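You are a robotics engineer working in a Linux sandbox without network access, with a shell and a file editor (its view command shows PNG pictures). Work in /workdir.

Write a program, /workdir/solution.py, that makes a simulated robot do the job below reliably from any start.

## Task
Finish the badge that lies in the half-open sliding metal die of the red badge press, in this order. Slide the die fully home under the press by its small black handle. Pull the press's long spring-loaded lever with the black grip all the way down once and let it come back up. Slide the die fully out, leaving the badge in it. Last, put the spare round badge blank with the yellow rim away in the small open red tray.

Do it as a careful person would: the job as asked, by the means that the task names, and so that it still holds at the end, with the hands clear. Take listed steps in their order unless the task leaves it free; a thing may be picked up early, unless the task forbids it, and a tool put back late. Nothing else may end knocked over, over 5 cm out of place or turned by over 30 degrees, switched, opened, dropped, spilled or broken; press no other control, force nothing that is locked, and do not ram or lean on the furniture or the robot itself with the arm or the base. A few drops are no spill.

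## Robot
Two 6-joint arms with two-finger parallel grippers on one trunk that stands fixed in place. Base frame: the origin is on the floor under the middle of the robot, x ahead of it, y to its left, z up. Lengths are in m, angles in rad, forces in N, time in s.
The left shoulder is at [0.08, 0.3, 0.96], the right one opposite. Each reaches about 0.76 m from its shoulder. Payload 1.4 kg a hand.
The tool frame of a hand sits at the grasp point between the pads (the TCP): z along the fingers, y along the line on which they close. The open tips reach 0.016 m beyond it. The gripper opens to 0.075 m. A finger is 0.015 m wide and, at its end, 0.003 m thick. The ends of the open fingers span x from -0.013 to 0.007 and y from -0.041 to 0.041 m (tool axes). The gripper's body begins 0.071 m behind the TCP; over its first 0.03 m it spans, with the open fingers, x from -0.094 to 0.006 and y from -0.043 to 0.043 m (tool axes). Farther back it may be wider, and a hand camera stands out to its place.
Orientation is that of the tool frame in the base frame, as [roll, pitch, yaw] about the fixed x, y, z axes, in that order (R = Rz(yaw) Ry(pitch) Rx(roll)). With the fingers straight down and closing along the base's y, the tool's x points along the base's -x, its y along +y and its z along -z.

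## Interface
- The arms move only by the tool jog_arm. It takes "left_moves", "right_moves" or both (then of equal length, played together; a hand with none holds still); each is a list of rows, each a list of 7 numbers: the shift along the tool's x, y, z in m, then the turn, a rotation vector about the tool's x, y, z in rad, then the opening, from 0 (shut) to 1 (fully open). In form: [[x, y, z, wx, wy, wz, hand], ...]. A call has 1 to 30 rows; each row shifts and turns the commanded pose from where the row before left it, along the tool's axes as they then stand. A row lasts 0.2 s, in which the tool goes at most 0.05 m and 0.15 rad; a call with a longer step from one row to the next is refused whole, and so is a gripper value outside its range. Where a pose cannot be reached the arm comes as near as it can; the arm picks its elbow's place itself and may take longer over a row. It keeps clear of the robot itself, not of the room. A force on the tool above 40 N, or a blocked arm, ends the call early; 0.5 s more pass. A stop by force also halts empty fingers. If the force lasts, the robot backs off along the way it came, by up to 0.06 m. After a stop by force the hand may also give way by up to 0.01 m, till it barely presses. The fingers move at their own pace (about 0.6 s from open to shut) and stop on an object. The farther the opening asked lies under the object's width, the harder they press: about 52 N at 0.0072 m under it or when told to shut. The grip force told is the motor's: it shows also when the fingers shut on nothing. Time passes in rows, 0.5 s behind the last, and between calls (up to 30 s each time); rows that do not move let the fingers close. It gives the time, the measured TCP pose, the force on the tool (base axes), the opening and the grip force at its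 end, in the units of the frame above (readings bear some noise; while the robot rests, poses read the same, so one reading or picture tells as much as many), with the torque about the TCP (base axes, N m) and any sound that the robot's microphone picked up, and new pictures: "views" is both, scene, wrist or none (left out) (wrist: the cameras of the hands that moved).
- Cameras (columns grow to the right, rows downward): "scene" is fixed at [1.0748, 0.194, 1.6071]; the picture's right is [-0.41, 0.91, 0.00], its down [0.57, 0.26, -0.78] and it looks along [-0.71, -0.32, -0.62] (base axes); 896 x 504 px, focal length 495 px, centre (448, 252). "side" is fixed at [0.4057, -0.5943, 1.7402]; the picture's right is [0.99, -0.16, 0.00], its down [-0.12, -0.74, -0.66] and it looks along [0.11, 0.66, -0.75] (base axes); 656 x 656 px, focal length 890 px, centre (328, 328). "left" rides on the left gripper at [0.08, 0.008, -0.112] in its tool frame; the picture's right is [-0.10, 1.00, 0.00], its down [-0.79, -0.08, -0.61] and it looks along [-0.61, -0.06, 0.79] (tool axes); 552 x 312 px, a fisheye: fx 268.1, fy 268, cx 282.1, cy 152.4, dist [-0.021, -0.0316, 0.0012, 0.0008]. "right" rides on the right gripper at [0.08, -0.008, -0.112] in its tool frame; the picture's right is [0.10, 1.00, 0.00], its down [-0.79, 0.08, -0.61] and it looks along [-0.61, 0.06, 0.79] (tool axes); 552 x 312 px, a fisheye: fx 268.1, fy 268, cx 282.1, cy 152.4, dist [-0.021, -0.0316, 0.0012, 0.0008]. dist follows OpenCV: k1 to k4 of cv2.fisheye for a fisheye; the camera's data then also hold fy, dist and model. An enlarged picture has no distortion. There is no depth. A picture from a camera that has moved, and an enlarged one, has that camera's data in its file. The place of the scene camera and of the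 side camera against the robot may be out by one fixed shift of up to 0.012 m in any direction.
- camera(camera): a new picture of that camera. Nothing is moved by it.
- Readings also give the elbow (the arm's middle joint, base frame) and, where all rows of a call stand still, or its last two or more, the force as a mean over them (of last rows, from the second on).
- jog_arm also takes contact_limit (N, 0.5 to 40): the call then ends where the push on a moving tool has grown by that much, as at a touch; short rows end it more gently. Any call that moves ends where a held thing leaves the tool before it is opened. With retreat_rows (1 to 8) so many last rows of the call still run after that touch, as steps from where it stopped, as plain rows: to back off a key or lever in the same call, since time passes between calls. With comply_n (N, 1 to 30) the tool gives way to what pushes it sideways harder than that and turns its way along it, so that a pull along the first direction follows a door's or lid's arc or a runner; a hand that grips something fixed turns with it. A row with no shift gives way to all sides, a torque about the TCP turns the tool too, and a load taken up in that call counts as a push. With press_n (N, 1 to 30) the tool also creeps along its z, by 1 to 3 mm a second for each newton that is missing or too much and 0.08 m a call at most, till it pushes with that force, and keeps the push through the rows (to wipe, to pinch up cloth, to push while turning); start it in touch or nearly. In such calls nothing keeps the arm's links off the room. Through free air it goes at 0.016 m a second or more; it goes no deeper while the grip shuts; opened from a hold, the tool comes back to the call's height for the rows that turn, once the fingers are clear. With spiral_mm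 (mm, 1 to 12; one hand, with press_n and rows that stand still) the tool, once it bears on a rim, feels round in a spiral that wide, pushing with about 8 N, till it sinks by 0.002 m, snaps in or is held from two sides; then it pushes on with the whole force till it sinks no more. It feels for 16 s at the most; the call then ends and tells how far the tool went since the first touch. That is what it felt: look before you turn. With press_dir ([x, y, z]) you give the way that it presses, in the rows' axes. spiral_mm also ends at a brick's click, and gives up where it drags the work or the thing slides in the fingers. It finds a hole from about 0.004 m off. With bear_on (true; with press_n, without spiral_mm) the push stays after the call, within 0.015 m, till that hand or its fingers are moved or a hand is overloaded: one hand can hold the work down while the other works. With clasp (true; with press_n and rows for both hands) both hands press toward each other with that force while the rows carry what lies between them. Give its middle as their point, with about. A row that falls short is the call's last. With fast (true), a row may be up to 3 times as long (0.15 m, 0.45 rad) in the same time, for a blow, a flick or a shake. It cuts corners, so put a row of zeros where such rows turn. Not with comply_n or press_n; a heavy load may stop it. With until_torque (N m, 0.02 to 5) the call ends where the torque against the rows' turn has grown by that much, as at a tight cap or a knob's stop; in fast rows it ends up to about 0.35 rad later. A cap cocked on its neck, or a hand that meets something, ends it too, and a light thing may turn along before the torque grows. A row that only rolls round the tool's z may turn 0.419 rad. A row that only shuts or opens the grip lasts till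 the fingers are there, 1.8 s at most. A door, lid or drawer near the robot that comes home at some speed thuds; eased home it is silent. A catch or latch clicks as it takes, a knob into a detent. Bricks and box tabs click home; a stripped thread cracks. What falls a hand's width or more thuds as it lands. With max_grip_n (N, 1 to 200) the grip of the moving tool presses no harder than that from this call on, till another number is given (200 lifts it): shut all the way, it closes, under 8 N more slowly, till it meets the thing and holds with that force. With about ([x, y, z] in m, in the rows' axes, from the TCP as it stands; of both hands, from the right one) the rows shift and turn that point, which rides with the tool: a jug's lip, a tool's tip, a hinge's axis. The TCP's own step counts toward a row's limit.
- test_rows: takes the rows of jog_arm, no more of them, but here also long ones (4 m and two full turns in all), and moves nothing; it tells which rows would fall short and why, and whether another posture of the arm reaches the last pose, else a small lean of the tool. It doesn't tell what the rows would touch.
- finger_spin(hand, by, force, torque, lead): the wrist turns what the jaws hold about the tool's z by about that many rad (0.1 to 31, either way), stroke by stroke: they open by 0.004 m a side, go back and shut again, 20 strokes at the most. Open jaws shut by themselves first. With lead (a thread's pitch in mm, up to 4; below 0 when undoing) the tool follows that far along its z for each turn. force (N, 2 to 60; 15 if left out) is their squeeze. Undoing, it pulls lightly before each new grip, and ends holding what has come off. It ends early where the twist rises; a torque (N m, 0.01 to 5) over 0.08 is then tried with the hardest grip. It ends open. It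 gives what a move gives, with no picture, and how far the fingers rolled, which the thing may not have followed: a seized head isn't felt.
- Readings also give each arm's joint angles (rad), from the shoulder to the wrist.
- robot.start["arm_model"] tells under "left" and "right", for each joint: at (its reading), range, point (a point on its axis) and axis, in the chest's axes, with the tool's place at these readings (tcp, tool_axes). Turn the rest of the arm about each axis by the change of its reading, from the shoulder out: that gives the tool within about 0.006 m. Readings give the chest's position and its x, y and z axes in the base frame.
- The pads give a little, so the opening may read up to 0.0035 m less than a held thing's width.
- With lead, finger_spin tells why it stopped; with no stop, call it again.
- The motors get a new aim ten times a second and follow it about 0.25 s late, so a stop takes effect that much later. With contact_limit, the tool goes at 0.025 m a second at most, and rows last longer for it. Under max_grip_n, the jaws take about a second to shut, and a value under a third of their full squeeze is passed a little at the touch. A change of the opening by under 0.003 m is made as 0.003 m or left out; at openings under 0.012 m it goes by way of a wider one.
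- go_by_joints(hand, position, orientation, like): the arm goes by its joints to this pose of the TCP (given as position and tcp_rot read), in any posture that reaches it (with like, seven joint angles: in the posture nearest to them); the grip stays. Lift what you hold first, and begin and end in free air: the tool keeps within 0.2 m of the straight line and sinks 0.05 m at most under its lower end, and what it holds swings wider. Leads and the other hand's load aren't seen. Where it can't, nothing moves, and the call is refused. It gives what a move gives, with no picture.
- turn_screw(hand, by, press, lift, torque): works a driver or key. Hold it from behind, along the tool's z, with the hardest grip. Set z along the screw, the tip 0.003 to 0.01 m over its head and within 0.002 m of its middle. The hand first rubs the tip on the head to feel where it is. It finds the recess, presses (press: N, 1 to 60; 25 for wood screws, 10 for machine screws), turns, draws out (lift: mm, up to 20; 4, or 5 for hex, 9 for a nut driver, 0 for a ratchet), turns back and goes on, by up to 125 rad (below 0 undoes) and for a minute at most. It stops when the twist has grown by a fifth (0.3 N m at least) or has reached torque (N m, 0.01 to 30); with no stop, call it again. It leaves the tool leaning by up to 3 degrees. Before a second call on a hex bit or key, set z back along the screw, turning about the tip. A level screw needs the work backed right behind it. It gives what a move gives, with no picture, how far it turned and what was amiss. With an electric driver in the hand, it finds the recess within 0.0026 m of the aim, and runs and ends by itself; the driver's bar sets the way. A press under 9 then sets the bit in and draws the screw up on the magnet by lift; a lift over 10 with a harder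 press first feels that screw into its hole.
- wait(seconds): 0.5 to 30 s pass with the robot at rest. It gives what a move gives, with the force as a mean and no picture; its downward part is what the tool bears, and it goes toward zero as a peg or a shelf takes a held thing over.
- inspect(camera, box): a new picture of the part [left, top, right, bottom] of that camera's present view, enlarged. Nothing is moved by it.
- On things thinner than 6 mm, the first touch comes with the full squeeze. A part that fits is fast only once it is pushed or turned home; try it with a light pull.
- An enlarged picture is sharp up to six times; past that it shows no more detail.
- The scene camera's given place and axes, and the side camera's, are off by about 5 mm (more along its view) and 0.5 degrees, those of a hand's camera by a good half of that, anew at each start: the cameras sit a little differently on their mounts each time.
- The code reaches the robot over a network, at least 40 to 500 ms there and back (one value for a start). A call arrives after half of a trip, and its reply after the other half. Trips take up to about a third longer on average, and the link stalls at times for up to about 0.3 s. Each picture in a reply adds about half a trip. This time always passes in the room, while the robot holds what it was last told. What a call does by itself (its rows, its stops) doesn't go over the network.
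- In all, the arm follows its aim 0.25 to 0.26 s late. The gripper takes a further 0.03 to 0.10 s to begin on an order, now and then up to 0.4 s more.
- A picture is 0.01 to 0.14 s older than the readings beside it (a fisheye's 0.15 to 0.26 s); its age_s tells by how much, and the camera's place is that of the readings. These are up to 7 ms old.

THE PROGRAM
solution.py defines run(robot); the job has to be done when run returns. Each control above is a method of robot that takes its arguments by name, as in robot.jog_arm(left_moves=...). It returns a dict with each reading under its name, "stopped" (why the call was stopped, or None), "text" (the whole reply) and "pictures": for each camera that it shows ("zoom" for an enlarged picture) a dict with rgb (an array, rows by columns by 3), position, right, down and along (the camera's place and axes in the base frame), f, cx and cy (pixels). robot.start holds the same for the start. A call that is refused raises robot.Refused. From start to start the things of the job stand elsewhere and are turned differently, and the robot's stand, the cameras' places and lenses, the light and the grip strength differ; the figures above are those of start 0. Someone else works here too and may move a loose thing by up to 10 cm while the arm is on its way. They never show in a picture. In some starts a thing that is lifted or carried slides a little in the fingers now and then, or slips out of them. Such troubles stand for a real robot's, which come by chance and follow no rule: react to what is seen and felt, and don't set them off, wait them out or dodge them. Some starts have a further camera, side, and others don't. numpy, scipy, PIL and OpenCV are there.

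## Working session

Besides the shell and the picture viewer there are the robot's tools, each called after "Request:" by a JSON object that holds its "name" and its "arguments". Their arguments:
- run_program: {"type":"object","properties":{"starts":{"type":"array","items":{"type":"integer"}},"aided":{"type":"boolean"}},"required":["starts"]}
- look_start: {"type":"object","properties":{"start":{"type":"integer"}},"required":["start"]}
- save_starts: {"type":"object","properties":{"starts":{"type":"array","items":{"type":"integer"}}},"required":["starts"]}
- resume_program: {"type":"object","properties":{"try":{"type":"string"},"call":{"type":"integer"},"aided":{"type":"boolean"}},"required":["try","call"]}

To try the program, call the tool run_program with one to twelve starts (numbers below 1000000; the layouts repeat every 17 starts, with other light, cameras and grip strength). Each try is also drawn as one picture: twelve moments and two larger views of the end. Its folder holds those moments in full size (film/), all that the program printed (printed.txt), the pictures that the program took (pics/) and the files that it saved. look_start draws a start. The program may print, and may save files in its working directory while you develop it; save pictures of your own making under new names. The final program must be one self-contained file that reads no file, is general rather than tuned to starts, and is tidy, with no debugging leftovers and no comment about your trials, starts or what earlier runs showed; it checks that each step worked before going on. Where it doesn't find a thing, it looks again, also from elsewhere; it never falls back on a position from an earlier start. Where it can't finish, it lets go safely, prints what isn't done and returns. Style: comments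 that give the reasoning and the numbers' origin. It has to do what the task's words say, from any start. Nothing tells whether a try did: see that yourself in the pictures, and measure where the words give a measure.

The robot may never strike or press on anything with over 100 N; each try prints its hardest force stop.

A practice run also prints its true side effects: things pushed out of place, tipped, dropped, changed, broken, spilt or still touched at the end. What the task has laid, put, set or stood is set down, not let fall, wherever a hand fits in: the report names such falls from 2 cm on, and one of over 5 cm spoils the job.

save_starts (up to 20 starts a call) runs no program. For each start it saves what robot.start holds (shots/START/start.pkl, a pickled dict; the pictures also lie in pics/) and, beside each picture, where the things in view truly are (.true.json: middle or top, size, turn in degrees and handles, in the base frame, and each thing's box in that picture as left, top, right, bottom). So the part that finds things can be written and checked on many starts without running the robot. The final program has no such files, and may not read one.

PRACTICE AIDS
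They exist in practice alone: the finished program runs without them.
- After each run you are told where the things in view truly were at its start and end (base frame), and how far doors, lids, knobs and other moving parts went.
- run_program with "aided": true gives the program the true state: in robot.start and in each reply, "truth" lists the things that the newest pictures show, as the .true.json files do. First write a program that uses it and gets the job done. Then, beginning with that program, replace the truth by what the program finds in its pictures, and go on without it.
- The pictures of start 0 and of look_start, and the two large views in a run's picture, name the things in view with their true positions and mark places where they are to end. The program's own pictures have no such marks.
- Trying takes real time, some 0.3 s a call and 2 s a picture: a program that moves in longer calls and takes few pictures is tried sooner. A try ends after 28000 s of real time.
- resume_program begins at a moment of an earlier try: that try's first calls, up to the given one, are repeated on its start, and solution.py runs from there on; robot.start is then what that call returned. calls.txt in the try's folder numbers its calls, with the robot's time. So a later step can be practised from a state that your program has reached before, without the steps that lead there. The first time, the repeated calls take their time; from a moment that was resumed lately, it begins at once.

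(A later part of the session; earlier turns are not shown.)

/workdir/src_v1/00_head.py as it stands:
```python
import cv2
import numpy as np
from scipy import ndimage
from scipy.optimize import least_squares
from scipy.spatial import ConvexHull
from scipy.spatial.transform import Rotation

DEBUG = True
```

```bash
cd /workdir; ls; ls src; wc -l src/*; cat mk.sh; cat exp.py; for s in 73 67 65; do echo == $s; grep -E 'DROP|##|found|sight|closed|!!|axes|above' runs/020_start$s/log.txt | cut -c1-220; done
```

```text
__pycache__
ba0.py
dbg.py
dev.py
devlib.py
exp.py
f1.txt
f2.txt
hand0.py
k2.py
kin.py
mk.sh
pics
runs
sh.py
shots
solution.py
src
src_v1
start0
summ.py
t_cal.py
t_find.py
t_flip.py
t_flip2.py
t_flip3.py
t_hand.py
t_hand2.py
t_lay.py
t_model.py
t_one.py
t_tray.py
00_head.py
10_vision.py
20_models.py
25_find.py
30_hand.py
35_search.py
40_press.py
50_blank.py
60_run.py
   15 src/00_head.py
  297 src/10_vision.py
   71 src/20_models.py
  120 src/25_find.py
  142 src/30_hand.py
   32 src/35_search.py
  173 src/40_press.py
  253 src/50_blank.py
   20 src/60_run.py
 1123 total
#!/bin/sh
# mk.sh exp.py -> library + dev helpers + experiment;  mk.sh -> the tidy program
cd /workdir
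python3 - "$@" <<'PY'
import glob, sys
parts = [open(f).read().strip('\n') for f in sorted(glob.glob('src/*.py'))]
text = '\n\n\n'.join(parts) + '\n'
if len(sys.argv) > 1:
    text += open('dev.py').read() + '\n' + open(sys.argv[1]).read()
else:
    text = ''.join(l for l in text.splitlines(True) if 'DEBUG' not in l)
open('solution.py', 'w').write(text)
PY
python3 -m py_compile solution.py
# Injected faults, blank step only: the blank is dropped over the tray's wall.
def run(robot):
    watch(robot)
    hands = [Hand(robot, side) for side in ("left", "right")]
    b = [t for t in robot.start['truth'] if t['name'] == 'badge blank' and t['yaw'] != -45][0]['centre']
    job = Blank(robot, hands, Press(robot, hands))
    place, count = job.place, [0]
    def dropping():
        h = job.hand
        if count[0] < 2:
            count[0] += 1
            loc = job.tray.inv()(h.shoulder if b[1] < 0 else h.pose(PINCH)); k = int(np.argmax(np.abs(loc[:2]) / TRAY_HALF))
            q = np.zeros(3); q[k] = np.sign(loc[k]) * (TRAY_HALF[k] + (0.006 if count[0] == 1 else -0.008)); q[1 - k] = np.clip(loc[1 - k], -0.02, 0.02)
            h.go(pinch_pose(job.tray(q) + CARRY_HEIGHT * UP, h.pose.R)); h.settle(pinch_pose(job.tray(q) + CARRY_HEIGHT * UP, h.pose.R))
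            print('DROP'); h.set_opening(0.06); h.set_opening(0)
            return False
        return place()
    job.place = dropping
    try:
        job.put_away(); print('Done: blank')
    except Unfinished as e:
        print('Not done', e); job.withdraw()
== 73
  ## truth badge blank [ 0.479 -0.052  0.753] -124.0
  ## truth badge tin [0.568 0.128 0.765] 73.0
found the press [ 0.6897 -0.2171  0.75  ] 134.642793661324
found the tray [0.5511 0.1284 0.75  ] 72.74398935043234
found the blank [ 0.4705 -0.0521  0.75  ] 0.030005404170359427
  axes left cost 0.02 room inf tilt 20.0 heading -20.0
  axes left cost 0.05 room 0.066 tilt 25.0 heading -42.0
  axes left cost 0.05 room 0.066 tilt 25.0 heading -42.0
above      t 10.7 tcp [-41.   38.  130.6] lag [0.2 0.8 4.4] [-0.4  0.   0.4] F [ 4.5 -3.   2.1] w 0.064 
  sight [ 0.4748 -0.0599  0.75  ] [ 0.  0. -0.] [-0.001   0.001  -0.006   0.0673  0.0387  0.0008] [  0.99 111.  ]
above      t 12.9 tcp [-24.   24.   68.2] lag [-3.1  5.2  0.8] [0.6 0.1 0.2] F [-4.1  3.5  0.3] w 0.064 
  sight [ 0.4745 -0.0624  0.75  ] [ 0.  0. -0.] [ 0.0012  0.0005 -0.0023  0.0002 -0.018   0.0036] [  1. 112.]
above      t 14.9 tcp [-9.9 11.5 43.5] lag [1.5 1.3 3.3] [-0.3 -0.5  0.2] F [-4.2  3.8  1.5] w 0.064 
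  sight [ 0.4732 -0.0633  0.75  ] [ 0.  0. -0.] [ 0.0006  0.0001 -0.0008 -0.0012 -0.0074  0.0005] [  0.99 111.  ]
closed     t 22.6 tcp [ 1.5 -2.1 -0.4] lag [ 5.3 -0.2 12.2] [-0.6 -1.   0.2] F [-3.9  4.   2.2] w 0.0419 
DROP
  ## truth badge blank [0.457 0.157 0.753] -124.0
found the tray [0.5514 0.1285 0.75  ] 72.86822504538802
found the blank [0.4444 0.1609 0.75  ] -0.1459677395079754
  axes left cost 0.02 room inf tilt 20.0 heading -20.0
  axes left cost 0.26 room 0.031 tilt 25.0 heading -21.0
  axes left cost 0.11 room 0.031 tilt 25.0 heading -21.0
above      t 42.8 tcp [-51.6  19.1 125.1] lag [ 0.2 -0.7 -1.1] [-0.2  0.7  0.1] F [ 4.7 -1.4  0.7] w 0.0638 
  sight [0.4557 0.1544 0.75  ] [ 0.  0. -0.] [-0.0015  0.0003 -0.0041  0.0403  0.0437 -0.0007] [  1. 112.]
above      t 45.0 tcp [-28.4  11.9  67.9] lag [-2.2  1.9  0.5] [ 0.3  0.3 -0. ] F [-4.   0.9  2. ] w 0.0638 
  ## truth badge blank [0.402 0.105 0.753] -125.0
  sight [0.4525 0.1497 0.75  ] [ 0.  0. -0.] [ 0.0011  0.0013 -0.0011  0.0027 -0.0083  0.004 ] [  1. 112.]
above      t 47.0 tcp [-14.7  10.4  40.7] lag [-0.4  4.9  0.5] [0.1 0.4 0.2] F [-4.   2.5  1. ] w 0.0638 
  ## truth badge blank [0.394 0.097 0.753] -125.0
  sight [0.3959 0.0865 0.75  ] [0. 0. 0.] [ 0.0002  0.0003  0.0004  0.0038 -0.0024 -0.0006] [  1. 112.]
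  axes left cost 0.02 room 0.048 tilt 20.0 heading -34.0
above      t 51.5 tcp [-38.8  26.5 130.8] lag [-1.8  1.4  0.5] [-0.5  0.   0.5] F [-3.   2.6 -0.8] w 0.0638 
  sight [0.3907 0.092  0.75  ] [0. 0. 0.] [ 0.0003 -0.0005  0.0001  0.0013 -0.0037 -0.0002] [  1. 112.]
above      t 53.7 tcp [-19.7  11.9  74.6] lag [-1.1 -0.7  5.4] [-0.5 -0.4  0.4] F [0.2 0.  3.1] w 0.0638 
  sight [0.3906 0.0908 0.75  ] [ 0.  0. -0.] [ 0.0003  0.0003 -0.0004  0.0028 -0.0049  0.001 ] [  1. 112.]
above      t 55.6 tcp [-13.5  10.   42.9] lag [-3.3  3.2  1.9] [0.1 0.2 0.3] F [-2.6  1.6  0.8] w 0.0638 
  sight [0.391  0.0901 0.75  ] [ 0.  0. -0.] [ 0.0002 -0.0001  0.     -0.0008 -0.0027  0.0003] [  1. 112.]
closed     t 62.2 tcp [ 2.7 -0.4 -0.9] lag [-0.6  2.7  6.2] [ 0.  -0.1 -0. ] F [-2.8  2.4  4.3] w 0.0422 
DROP
  ## truth badge blank [0.522 0.172 0.771] -113.0
found the tray [0.5568 0.1262 0.75  ] 73.00553859633355
found the blank [0.5264 0.2056 0.7716] 68.09220236352581
  axes left cost 0.01 room inf tilt 20.0 heading -20.0
  axes left cost 3.16 room 0.004 tilt 20.0 heading 78.0
  axes left cost 3.05 room 0.004 tilt 20.0 heading 78.0
above      t 94.3 tcp [ -2.6 -47.3 133.6] lag [ 6.7 -3.5  3.3] [-0.8 -1.6 -0.1] F [-6.5  2.6 -2.9] w 0.0638 
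found the tray [0.5567 0.1265 0.75  ] 73.11020307316586
found the blank [0.5252 0.2058 0.772 ] 68.17554745166316
  axes left cost 0.01 room inf tilt 20.0 heading -20.0
  axes left cost 3.17 room 0.003 tilt 20.0 heading 78.0
  axes left cost 3.06 room 0.003 tilt 20.0 heading 78.0
above      t 119.1 tcp [ -4.9 -43.9 134. ] lag [ 4.4 -0.1  3.7] [-1.  -0.9 -0.1] F [-7.   3.3 -2.1] w 0.0638 
found the tray [0.5574 0.1265 0.75  ] 73.45855809654284
found the blank [0.5263 0.2057 0.7716] 68.49769004579782
  axes left cost 0.0 room inf tilt 20.0 heading -20.0
  axes left cost 3.11 room 0.003 tilt 20.0 heading 78.0
  axes left cost 3.0 room 0.003 tilt 20.0 heading 78.0
above      t 143.9 tcp [ -3.8 -44.1 134.8] lag [ 5.5 -0.4  4.5] [-1.  -1.4 -0.2] F [-9.3  4.3 -2.5] w 0.0638 
found the tray [0.5573 0.1265 0.75  ] 73.5324726094246
found the blank [0.5257 0.2056 0.7719] 68.56231904791068
  axes left cost 0.0 room inf tilt 20.0 heading -20.0
  axes left cost 3.12 room 0.003 tilt 20.0 heading 78.0
  axes left cost 3.0 room 0.003 tilt 20.0 heading 78.0
above      t 168.7 tcp [ -1.4 -46.4 133.3] lag [ 7.9 -2.6  3. ] [-1.  -1.6 -0.1] F [-7.3  2.9 -1.4] w 0.0638 
== 67
  ## truth badge blank [0.391 0.132 0.753] -65.0
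  ## truth badge tin [ 0.443 -0.008  0.765] 75.0
found the press [ 0.6641 -0.1752  0.75  ] 134.9662019767029
found the tray [ 0.4461 -0.0041  0.75  ] 75.12921020383396
found the blank [0.3987 0.1387 0.75  ] -0.018389968758330693
  axes left cost 0.08 room inf tilt 20.0 heading -40.0
  axes left cost 0.39 room 0.033 tilt 10.0 heading -72.0
  axes left cost 0.34 room 0.031 tilt 20.0 heading -57.0
above      t 9.7 tcp [-24.1  39.8 129.6] lag [ 0.4  2.3 -0.7] [0.5 0.7 0.7] F [ 4.2  0.2 -0.4] w 0.0639 
  sight [0.3928 0.1309 0.75  ] [0. 0. 0.] [ 0.0017  0.0017 -0.0001  0.0169 -0.0016  0.0084] [  1. 112.]
above      t 11.7 tcp [-10.2  19.8  75.5] lag [2.1 1.  6.3] [-0.2 -0.8  0.1] F [-0.3  1.3  2.4] w 0.0639 
  sight [0.392  0.1308 0.75  ] [0. 0. 0.] [-0.     -0.     -0.0002 -0.0017  0.0029 -0.0002] [  1. 112.]
above      t 13.5 tcp [-5.8 11.8 46.3] lag [0.9 1.6 5.2] [-0.2 -0.3 -0.1] F [-0.7  0.7  2.3] w 0.0639 
  sight [0.392  0.1306 0.75  ] [0. 0. 0.] [ 0.0002 -0.0002 -0.0001 -0.0029 -0.0027  0.    ] [  0.99 111.  ]
closed     t 24.9 tcp [ 0.9 -1.8 -1. ] lag [ 0.3 -0.4 10. ] [-0.6 -0.1  0.2] F [-3.5  2.1  7.6] w 0.0418 
DROP
  ## truth badge blank [0.454 0.087 0.753] 36.0
found the tray [ 0.4428 -0.0059  0.75  ] 75.06540860724033
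found the blank [0.4581 0.0932 0.75  ] -0.16321824149285952
  axes left cost 0.08 room inf tilt 20.0 heading -40.0
  axes left cost 1.21 room 0.029 tilt 40.0 heading -104.0
  axes left cost 1.12 room 0.029 tilt 40.0 heading -104.0
above      t 45.4 tcp [ 20.2  86.  108.9] lag [0.1 3.4 0.5] [ 0.3 -0.3  0.2] F [-8.8  0.1 -0.2] w 0.0639 
found the tray [ 0.4427 -0.0059  0.75  ] 74.96328045998065
found the blank [0.458  0.0933 0.75  ] -0.19286797618882218
  axes left cost 0.08 room inf tilt 20.0 heading -40.0
  axes left cost 1.21 room 0.029 tilt 40.0 heading -104.0
  axes left cost 1.12 room 0.029 tilt 40.0 heading -104.0
above      t 58.7 tcp [ 18.7  85.7 110.3] lag [-1.4  3.1  1.9] [ 0.7 -0.3  0.3] F [-5.6  0.9 -0.8] w 0.0639 
found the tray [ 0.4461 -0.004   0.75  ] 75.0722740671235
found the blank [0.458  0.0933 0.75  ] -0.1755811829187448
  axes left cost 0.08 room inf tilt 20.0 heading -40.0
  axes left cost 1.28 room 0.03 tilt 45.0 heading -104.0
  axes left cost 1.18 room 0.03 tilt 45.0 heading -104.0
above      t 72.2 tcp [ 21.7  94.3 102.8] lag [-0.4  3.3  2. ] [ 0.7 -0.4  0.3] F [-1.9  0.5 -0.3] w 0.0639 
found the tray [ 0.4461 -0.0039  0.75  ] 75.0728984797866
found the blank [0.4581 0.0933 0.75  ] -0.1800192800263227
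  axes left cost 0.08 room inf tilt 20.0 heading -40.0
  axes left cost 1.28 room 0.03 tilt 45.0 heading -104.0
  axes left cost 1.18 room 0.03 tilt 45.0 heading -104.0
above      t 86.0 tcp [ 21.9  95.3 102.7] lag [-0.2  4.2  1.9] [ 0.8 -0.4  0.3] F [-4.1 -0.6  0.5] w 0.0639 
found the tray [ 0.4461 -0.004   0.75  ] 75.04215936381311
found the blank [0.458  0.0932 0.75  ] -0.21163870909643168
  axes left cost 0.08 room inf tilt 20.0 heading -40.0
  axes left cost 1.28 room 0.03 tilt 45.0 heading -104.0
  axes left cost 1.18 room 0.03 tilt 45.0 heading -104.0
above      t 99.8 tcp [ 22.3  94.3 103. ] lag [0.2 3.2 2.2] [ 0.8 -0.3  0.3] F [-2.2 -0.1 -0.2] w 0.0639 
== 65
  ## truth badge blank [0.323 0.032 0.753] -56.0
  ## truth badge tin [ 0.485 -0.03   0.765] -91.0
found the press [ 0.6639 -0.1757  0.75  ] 134.7598894556873
found the tray [ 0.4872 -0.0208  0.75  ] 89.2943268796115
found the blank [0.3258 0.0399 0.75  ] -0.16981062916031334
  axes left cost 0.07 room inf tilt 25.0 heading -38.0
  axes left cost 0.0 room 0.037 tilt 10.0 heading -47.0
  axes left cost 0.02 room 0.045 tilt 20.0 heading -47.0
above      t 10.8 tcp [-31.6  33.6 129.2] lag [-0.9  1.1 -1.1] [ 0.3  0.5 -0. ] F [ 2.4 -2.2 -0.5] w 0.064 
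  sight [0.3235 0.0378 0.75  ] [ 0.  0. -1.] [ 0.0015  0.0006  0.0028  0.01   -0.035   0.0068] [  1. 112.]
above      t 13.2 tcp [-14.4  16.9  73.4] lag [1.1 0.5 4.2] [ 0.1 -0.2 -0. ] F [-0.9  0.   1.9] w 0.064 
  sight [0.3255 0.0372 0.75  ] [ 0.  0. -1.] [ 0.0007  0.0002 -0.0005  0.0042 -0.0164  0.0015] [  1. 112.]
above      t 15.3 tcp [-9.7 12.  43. ] lag [-1.3  3.1  2. ] [ 0.4 -0.1  0.2] F [-2.8  0.4  1.6] w 0.064 
  sight [0.3262 0.0362 0.75  ] [ 0.  0. -1.] [ 0.0008 -0.0006 -0.0013 -0.0084 -0.0109  0.0002] [  1. 112.]
closed     t 22.3 tcp [ 2.5 -2.8 -0.8] lag [1.2 0.2 6.6] [-0.4 -0.5 -0.1] F [-3.3  2.   4.6] w 0.0424 
DROP
  ## truth badge blank [0.428 0.002 0.771] -76.0
found the tray [ 0.4867 -0.0213  0.75  ] 89.0898772996835
found the blank [ 0.4284 -0.0011  0.7696] 162.3765840645026
  axes left cost 0.07 room inf tilt 25.0 heading -38.0
  axes left cost 3.09 room -0.002 tilt 20.0 heading 4.0
  axes left cost 3.0 room -0.002 tilt 20.0 heading 4.0
above      t 57.2 tcp [-44.4  -5.  132.4] lag [ 0.2 -1.8  2. ] [-0.5 -0.  -0.3] F [-4.   4.2 -0.4] w 0.064 
  sight [0.4211 0.0039 0.7609] [-76.   0. 162.] [-0.0037  0.0008  0.003   0.0126 -0.0618  0.0061] [  1. 112.]
above      t 59.8 tcp [-22.7  -6.1  76.5] lag [-0.3 -4.5  7.3] [-0.8 -0.1  0. ] F [-1.1 -0.8  1.1] w 0.064 
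  sight [0.4234 0.0038 0.7636] [-76.   0. 162.] [ 0.0017  0.0001 -0.0017  0.0098 -0.0528  0.0028] [  1. 112.]
above      t 61.9 tcp [-11.9  -5.5  48. ] lag [ 0.2 -4.6  7. ] [-0.7  0.   0. ] F [-0.4  0.6  1. ] w 0.064 
  sight [0.424  0.0032 0.7643] [-75.   0. 162.] [ 0.0014  0.0002 -0.0009  0.0068 -0.0428  0.0018] [  1. 112.]
closed     t 71.7 tcp [  0.6   1.4 -15.2] lag [ 0.8 -3.2  4.8] [-0.6 -0.5  0. ] F [-1.8  0.4  2.1] w 0.0424 
DROP
  ## truth badge blank [ 0.467 -0.005  0.757] -57.0
found the tray [ 0.4889 -0.0207  0.75  ] 89.60676538773092
found the blank [0.4683 0.0021 0.75  ] -0.1438383233550203
  axes left cost 0.07 room inf tilt 25.0 heading -38.0
  axes left cost 2.67 room -0.014 tilt 20.0 heading -38.0
```

```bash
cd /workdir; cat src/00_head.py src/10_vision.py
```

```text
"""Finish the badge in the badge press, then put the spare blank in the red tray.

The fixed cameras tell roughly where the things are. The arms' own readings are
up to a centimetre and some degrees off, so before every grasp the hand's camera
fits the thing's outline and so measures where the hand is against it. Each step
is checked by picture or by feel and is tried again if it did not take.
"""
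from functools import partial

import cv2
import numpy as np
from scipy import ndimage
from scipy.spatial import ConvexHull
from scipy.spatial.transform import Rotation
DEBUG = True
# ---------------------------------------------------------------- geometry

UP = np.array([0.0, 0.0, 1.0])


def unit(v):
    v = np.asarray(v, float)
    return v / (np.linalg.norm(v, axis=-1, keepdims=True) + 1e-12)


def turn(rotvec):
    return Rotation.from_rotvec(rotvec).as_matrix()


def rotvec(matrix):
    return Rotation.from_matrix(matrix).as_rotvec()


class Pose:
    """A place and axes. a @ b chains two poses, a(points) carries points."""

    def __init__(self, p=(0, 0, 0), R=np.eye(3)):
        self.p, self.R = np.array(p, float), np.array(R, float)

    def __matmul__(self, other):
        return Pose(self(other.p), self.R @ other.R)

    def __call__(self, points):
        return np.asarray(points, float) @ self.R.T + self.p

    def inv(self):
        return Pose(-self.p @ self.R, self.R.T)

    def shifted(self, by):
        return Pose(self.p + by, self.R)


def flat_pose(x, y, z, yaw):
    return Pose([x, y, z], turn(UP * yaw))


def nudged(pose, x, about):
    """pose shifted by x[:3] and turned by x[3:6] about a point."""
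    R = turn(x[3:6])
    return Pose(about + x[:3] + R @ (pose.p - about), R @ pose.R)


class View:
    """A picture with its camera, pinhole or fisheye, and how far that may be off its given pose (m, rad)."""

    def __init__(self, picture, doubt=(0.006, 0.009)):
        self.doubt = doubt
        self.rgb = np.asarray(picture["rgb"], np.float32)
        self.size = np.array(self.rgb.shape[1::-1])
        axes = np.column_stack([picture[k] for k in ("right", "down", "along")])
        self.pose = Pose(picture["position"], turn(rotvec(axes)))
        self.f = np.array([picture["f"], picture.get("fy", picture["f"])])
        self.centre = np.array([picture["cx"], picture["cy"]]) - 0.5
        self.dist = picture["dist"] if picture.get("model") == "fisheye" else None
        self.usable = np.ones(self.rgb.shape[:2], np.uint8)
        self.maps = {}

    def pixels(self, points):
        """Pixels of points given in the camera's own frame."""
        xy, z = points[..., :2], points[..., 2:]
        if self.dist is None:
            return self.centre + self.f * xy / np.maximum(z, 1e-3)
        r = np.linalg.norm(xy, axis=-1, keepdims=True) + 1e-9
        a = np.arctan2(r, z)
        # The lens polynomial folds back past its image circle (about 1.05 rad).
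        k = np.minimum(a, 1.1) ** 2
        return self.centre + self.f * xy / r * a * np.polyval([*self.dist[::-1], 1], k)

    def ray(self, pixel):
        """The direction of a pixel in the camera's own frame."""
        xy = (np.asarray(pixel, float) - self.centre) / self.f
        if self.dist is None:
            return unit([*xy, 1])
        a = bent = np.linalg.norm(xy)
        for _ in range(8):
            a = bent / np.polyval([*self.dist[::-1], 1], min(a, 1.1) ** 2)
        return np.r_[unit(xy) * np.sin(a), np.cos(a)]

    def sample(self, image, pixels):
        shape = pixels.shape[:-1]
        at = pixels.reshape(-1, 2).T[::-1]
        return ndimage.map_coordinates(image, at, order=1, cval=0).reshape(shape)

    def colour(self, name):
        """How much each pixel is of that colour. Ratios, so the light's level cancels."""
        if name not in self.maps:
            r, g, b = cv2.GaussianBlur(self.rgb, (0, 0), 0.6).transpose(2, 0, 1)
            top = np.maximum(np.maximum(r, g), b)
            self.maps[name] = {
                "red": lambda: np.clip(((r - np.maximum(g, b)) / (top + 8) - 0.22) / 0.22, 0, 1),
                "green": lambda: np.clip(((g - np.maximum(r, b)) / (top + 8) - 0.05) / 0.2, 0, 1),
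                "yellow": lambda: np.clip(((g - b) / (top + 8) - 0.22) / 0.18, 0, 1)
                * np.clip((g / (r + 1) - 0.68) / 0.08, 0, 1) * np.clip((1.12 - g / (r + 1)) / 0.08, 0, 1),
                "black": lambda: np.clip((0.75 - top / np.percentile(top, 70)) / 0.4, 0, 1),
                # Bare metal has no colour of its own; it changes by under 3 % a pixel, an edge by over 6 %.
                "smooth": lambda: np.clip(2 - ndimage.gaussian_gradient_magnitude(np.log(r + 8), 0.8) / 0.03, 0, 1),
            }[name]().astype(np.float32)
        return self.maps[name]


# ---------------------------------------------------------------- outline fitting

class Solid:
    """A convex body with the curves that can form its outline.

    An outline lies at `radius` beside such a curve: a rounded edge beside the
    edge of the box's core, a cylinder's flank beside its axis. Colour None is
    chrome, which mirrors its surroundings and so gives no edge to trust.
    """

    def __init__(self, colour, normals, offsets, points, tangents, radius):
        self.colour, self.normals, self.offsets = colour, normals, offsets
        self.points, self.tangents, self.radius = points, tangents, radius

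    def distance(self, points):
        """How far the nearest of these points is from the body, at least."""
        return (points @ self.normals.T - self.offsets).max(1).min()

    def depth(self, eye, rays):
        """Where each ray enters the body, inf if it misses."""
        along = rays @ self.normals.T
        t = (self.offsets - self.normals @ eye) / np.where(np.abs(along) < 1e-9, 1e-9, along)
        enter = np.where(along <= -1e-9, t, 0).max(1)
        return np.where(enter < np.where(along > -1e-9, t, np.inf).min(1), enter, np.inf)


def box(colour, low, high, rounding=0.0, counts=(16, 12, 4)):
    low, high, eye = np.array(low, float), np.array(high, float), np.eye(3)
    points, tangents = [], []
    for k, n in enumerate(counts):
        for corner in ((0, 0), (0, 1), (1, 0), (1, 1)):
            share = np.empty((n, 3))
            share[:, k] = (np.arange(n) + 0.5) / n
            share[:, [(k + 1) % 3, (k + 2) % 3]] = corner
            points.append(low + rounding + share * (high - low - 2 * rounding))
            tangents.append(np.tile(eye[k], (n, 1)))
    points = np.vstack(points)
    # Seen across a corner a rounded box is up to 0.3 of the rounding smaller.
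    offsets = np.r_[high, -low] - 0.3 * rounding
    return Solid(colour, np.vstack([eye, -eye]), offsets, points, np.vstack(tangents),
                 np.full(len(points), rounding))


def cylinder(colour, a, b, radius, around=16, along=8):
    a, b = np.array(a, float), np.array(b, float)
    axis = unit(b - a)
    e1 = unit(np.cross(axis, [0.3, 0.5, 0.8]))
    angle = np.arange(around)[:, None] * 2 * np.pi / around
    spokes = np.cos(angle) * e1 + np.sin(angle) * np.cross(axis, e1)
    rim = np.cross(axis, spokes)
    middle = a + (np.arange(along)[:, None] + 0.5) / max(along, 1) * (b - a)
    return Solid(colour, np.vstack([spokes, axis, -axis]), np.r_[spokes @ a + radius, axis @ b, -axis @ a],
                 np.vstack([a + radius * spokes, b + radius * spokes, middle]),
                 np.vstack([rim, rim, np.tile(axis, (along, 1))]),
                 np.r_[np.zeros(2 * around), np.full(along, radius)])


def taper(colour, end, root, along=10):
    """The body between two four-cornered faces; the end face's edges count as outline too."""
    lines = [(a, b, along) for a, b in zip(end, root)] + [(a, b, 3) for a, b in zip(end, np.roll(end, 1, 0))]
    points = np.vstack([a + (np.arange(n)[:, None] + 0.5) / n * (b - a) for a, b, n in lines])
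    tangents = np.vstack([np.tile(unit(b - a), (n, 1)) for a, b, n in lines])
    planes = ConvexHull(np.vstack([end, root])).equations
    return Solid(colour, planes[:, :3], -planes[:, 3], points, tangents, np.zeros(len(points)))


def outline_candidates(solids, eye):
    """Both sides of every curve as seen from eye: points, outward normals, owners, radii."""
    points = np.vstack([s.points for s in solids])
    radius = np.concatenate([s.radius for s in solids])
    owner = np.concatenate([np.full(len(s.points), i) for i, s in enumerate(solids)])
    normal = unit(np.cross(np.vstack([s.tangents for s in solids]), points - eye))
    normal, radius = np.vstack([normal, -normal]), np.tile(radius, 2)
    return np.vstack([points, points]) + radius[:, None] * normal, normal, np.tile(owner, 2), radius


def visible_outline(view, solids, camera):
    """The candidates that show as a border between two colours: indices, pixels, normals, colours."""
    points, normal, owner, radius = outline_candidates(solids, camera.p)
    colours = np.array([s.colour or "chrome" for s in solids] + ["nothing"])

    def first_hit(targets):
        rays = unit(targets - camera.p)
        depths = [s.depth(camera.p, rays) for s in solids] + [np.full(len(rays), 1e3)]
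        return np.argmin(depths, axis=0)

    pixel = np.linalg.norm(points - camera.p, axis=1) / view.f[0]
    margin = (np.maximum(pixel, 0.0006) + np.minimum(0.5 * radius, 0.002))[:, None] * normal
    inside, outside = first_hit(points - margin), first_hit(points + margin)
    own, other = colours[owner], colours[outside]
    # A body of plain colour shows by the hole that it leaves in the colour round it.
    hole = own == "plain"
    keep = (inside == owner) & (own != other) & (own != "chrome") & ((other != "chrome") | (own != "red"))
    keep &= ~hole | np.isin(other, ("red", "green", "yellow"))
    keep &= ~((own == "red") & (other == "black"))
    to_camera = camera.inv()
    uv = view.pixels(to_camera(points))
    n = unit(view.pixels(to_camera(points + margin)) - uv)
    keep &= view.sample(view.usable, uv) > 0
    n[hole] *= -1
    index = np.flatnonzero(keep)
    return index, uv[index], n[index], np.where(hole, other, own)[index]


def find_edges(view, uv, n, colours, reach):
    """Along each normal, the offset (pixels) at which the colour ends, and how clear that is."""
    steps = np.arange(-reach - 4, reach + 4.1, 0.5)
    line = uv[:, None] + steps[:, None] * n[:, None]
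    profile = np.zeros(line.shape[:2])
    for name in set(colours):
        profile[colours == name] = view.sample(view.colour(name), line[colours == name])
    drop = -ndimage.gaussian_filter1d(profile, 2.0, order=1, axis=1) * 5.0
    drop *= ndimage.minimum_filter1d(view.sample(view.usable, line), 5, axis=1)
    # Of two like edges the nearer one is the likelier.
    best = 8 + np.argmax((drop * (1 - 0.4 * (steps / (reach + 1)) ** 2))[:, 8:-8], axis=1)
    rows = np.arange(len(uv))
    # The thresholds of the colour maps shift a blurred edge, so place it
    # afresh where the raw colour is half way between that of its two sides.
    near = np.arange(-2.5, 2.6, 0.5)
    line = uv[:, None] + (steps[best][:, None] + near)[..., None] * n[:, None]
    rgb = np.stack([view.sample(view.rgb[..., k], line) for k in range(3)], -1)
    before, after = rgb[:, :2].mean(1, keepdims=True), rgb[:, -2:].mean(1, keepdims=True)
    share = ((rgb - after) * (before - after)).sum(-1) / (((before - after) ** 2).sum(-1) + 1e-6)
    return steps[best] + 0.5 * (np.clip(share, 0, 1).sum(1) - len(near) / 2), drop[rows, best]


class Fit:
    """Fits a model's outlines to views.

    scene(x) gives the solids and each view's camera pose in the model's frame;
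    x starts at zero and sigma is how far each entry may plausibly stray.
    """

    def __init__(self, views, scene, sigma, start=None):
        self.views, self.scene, self.sigma = views, scene, np.array(sigma, float)
        self.x = np.zeros(len(sigma)) if start is None else np.array(start, float)
        self.spread = self.sigma

    def edges(self, x, reach):
        solids, cameras = self.scene(x)
        found = []
        for view, camera in zip(self.views, cameras):
            index, uv, n, colours = visible_outline(view, solids, camera)
            offset, clear = find_edges(view, uv, n, colours, reach) if len(index) else (np.zeros(0),) * 2
            found.append((index, uv, n, colours, offset, clear))
        return found

    def refine(self, reaches):
        for reach in reaches:
            found = self.edges(self.x, reach)

            def along_normals(x):
                solids, cameras = self.scene(x)
                return np.concatenate([
                    (view.pixels(camera.inv()(outline_candidates(solids, camera.p)[0][f[0]])) * f[2]).sum(1)
                    for view, camera, f in zip(self.views, cameras, found)])

            offset, clear = (np.concatenate([f[k] for f in found]) for k in (4, 5))
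            here = along_normals(self.x)
            J = np.column_stack([(along_normals(self.x + 0.01 * d) - here) / 0.01 for d in np.diag(self.sigma)])
            step = np.zeros(len(self.x))
            for scale in np.geomspace(reach, max(0.6, reach / 6), 6):
                # Neighbouring edge points err together, hence a variance of 4 px^2 each.
                w = (clear > 0.25) / (1 + ((offset - J @ step) / scale) ** 2) ** 2 / 4
                H = J.T @ (w[:, None] * J) + np.eye(len(step))
                step = np.linalg.solve(H, J.T @ (w * offset) - self.x / self.sigma)
            self.x = self.x + step * self.sigma
            self.spread = np.sqrt(np.diag(np.linalg.inv(H))) * self.sigma
        return self

    def agreement(self, colour=None, within=1.5):
        """The share of the predicted outline that is there, and the number of such points."""
        found = self.edges(self.x, 3)
        good = np.concatenate([((np.abs(f[4]) < within) & (f[5] > 0.25))[(f[3] == colour) | (colour is None)]
                               for f in found])
        return good.sum() / max(len(good), 1), int(good.sum())


def best_shift(view, solids, camera, reach):
    """The turn of the camera (model's axes) that lays the whole outline best on the picture."""
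    _, uv, n, colours = visible_outline(view, solids, camera)
    if len(uv) < 10:
        return np.zeros(3)
    step = reach / 16
    shifts = np.stack(np.meshgrid(*[np.arange(-16, 17) * step] * 2), -1).reshape(-1, 1, 2)
    score = -0.1 * len(uv) * (shifts[:, 0] ** 2).sum(1) / reach ** 2
    for name in set(colours):
        blurred = cv2.GaussianBlur(view.colour(name) * view.usable, (0, 0), step / 2)
        at, across = uv[colours == name] + shifts, step * n[colours == name]
        score += (view.sample(blurred, at - across) - view.sample(blurred, at + across)).sum(1)
    middle = uv.mean(0)
    return camera.R @ np.cross(view.ray(middle + shifts[np.argmax(score), 0]), view.ray(middle))
```

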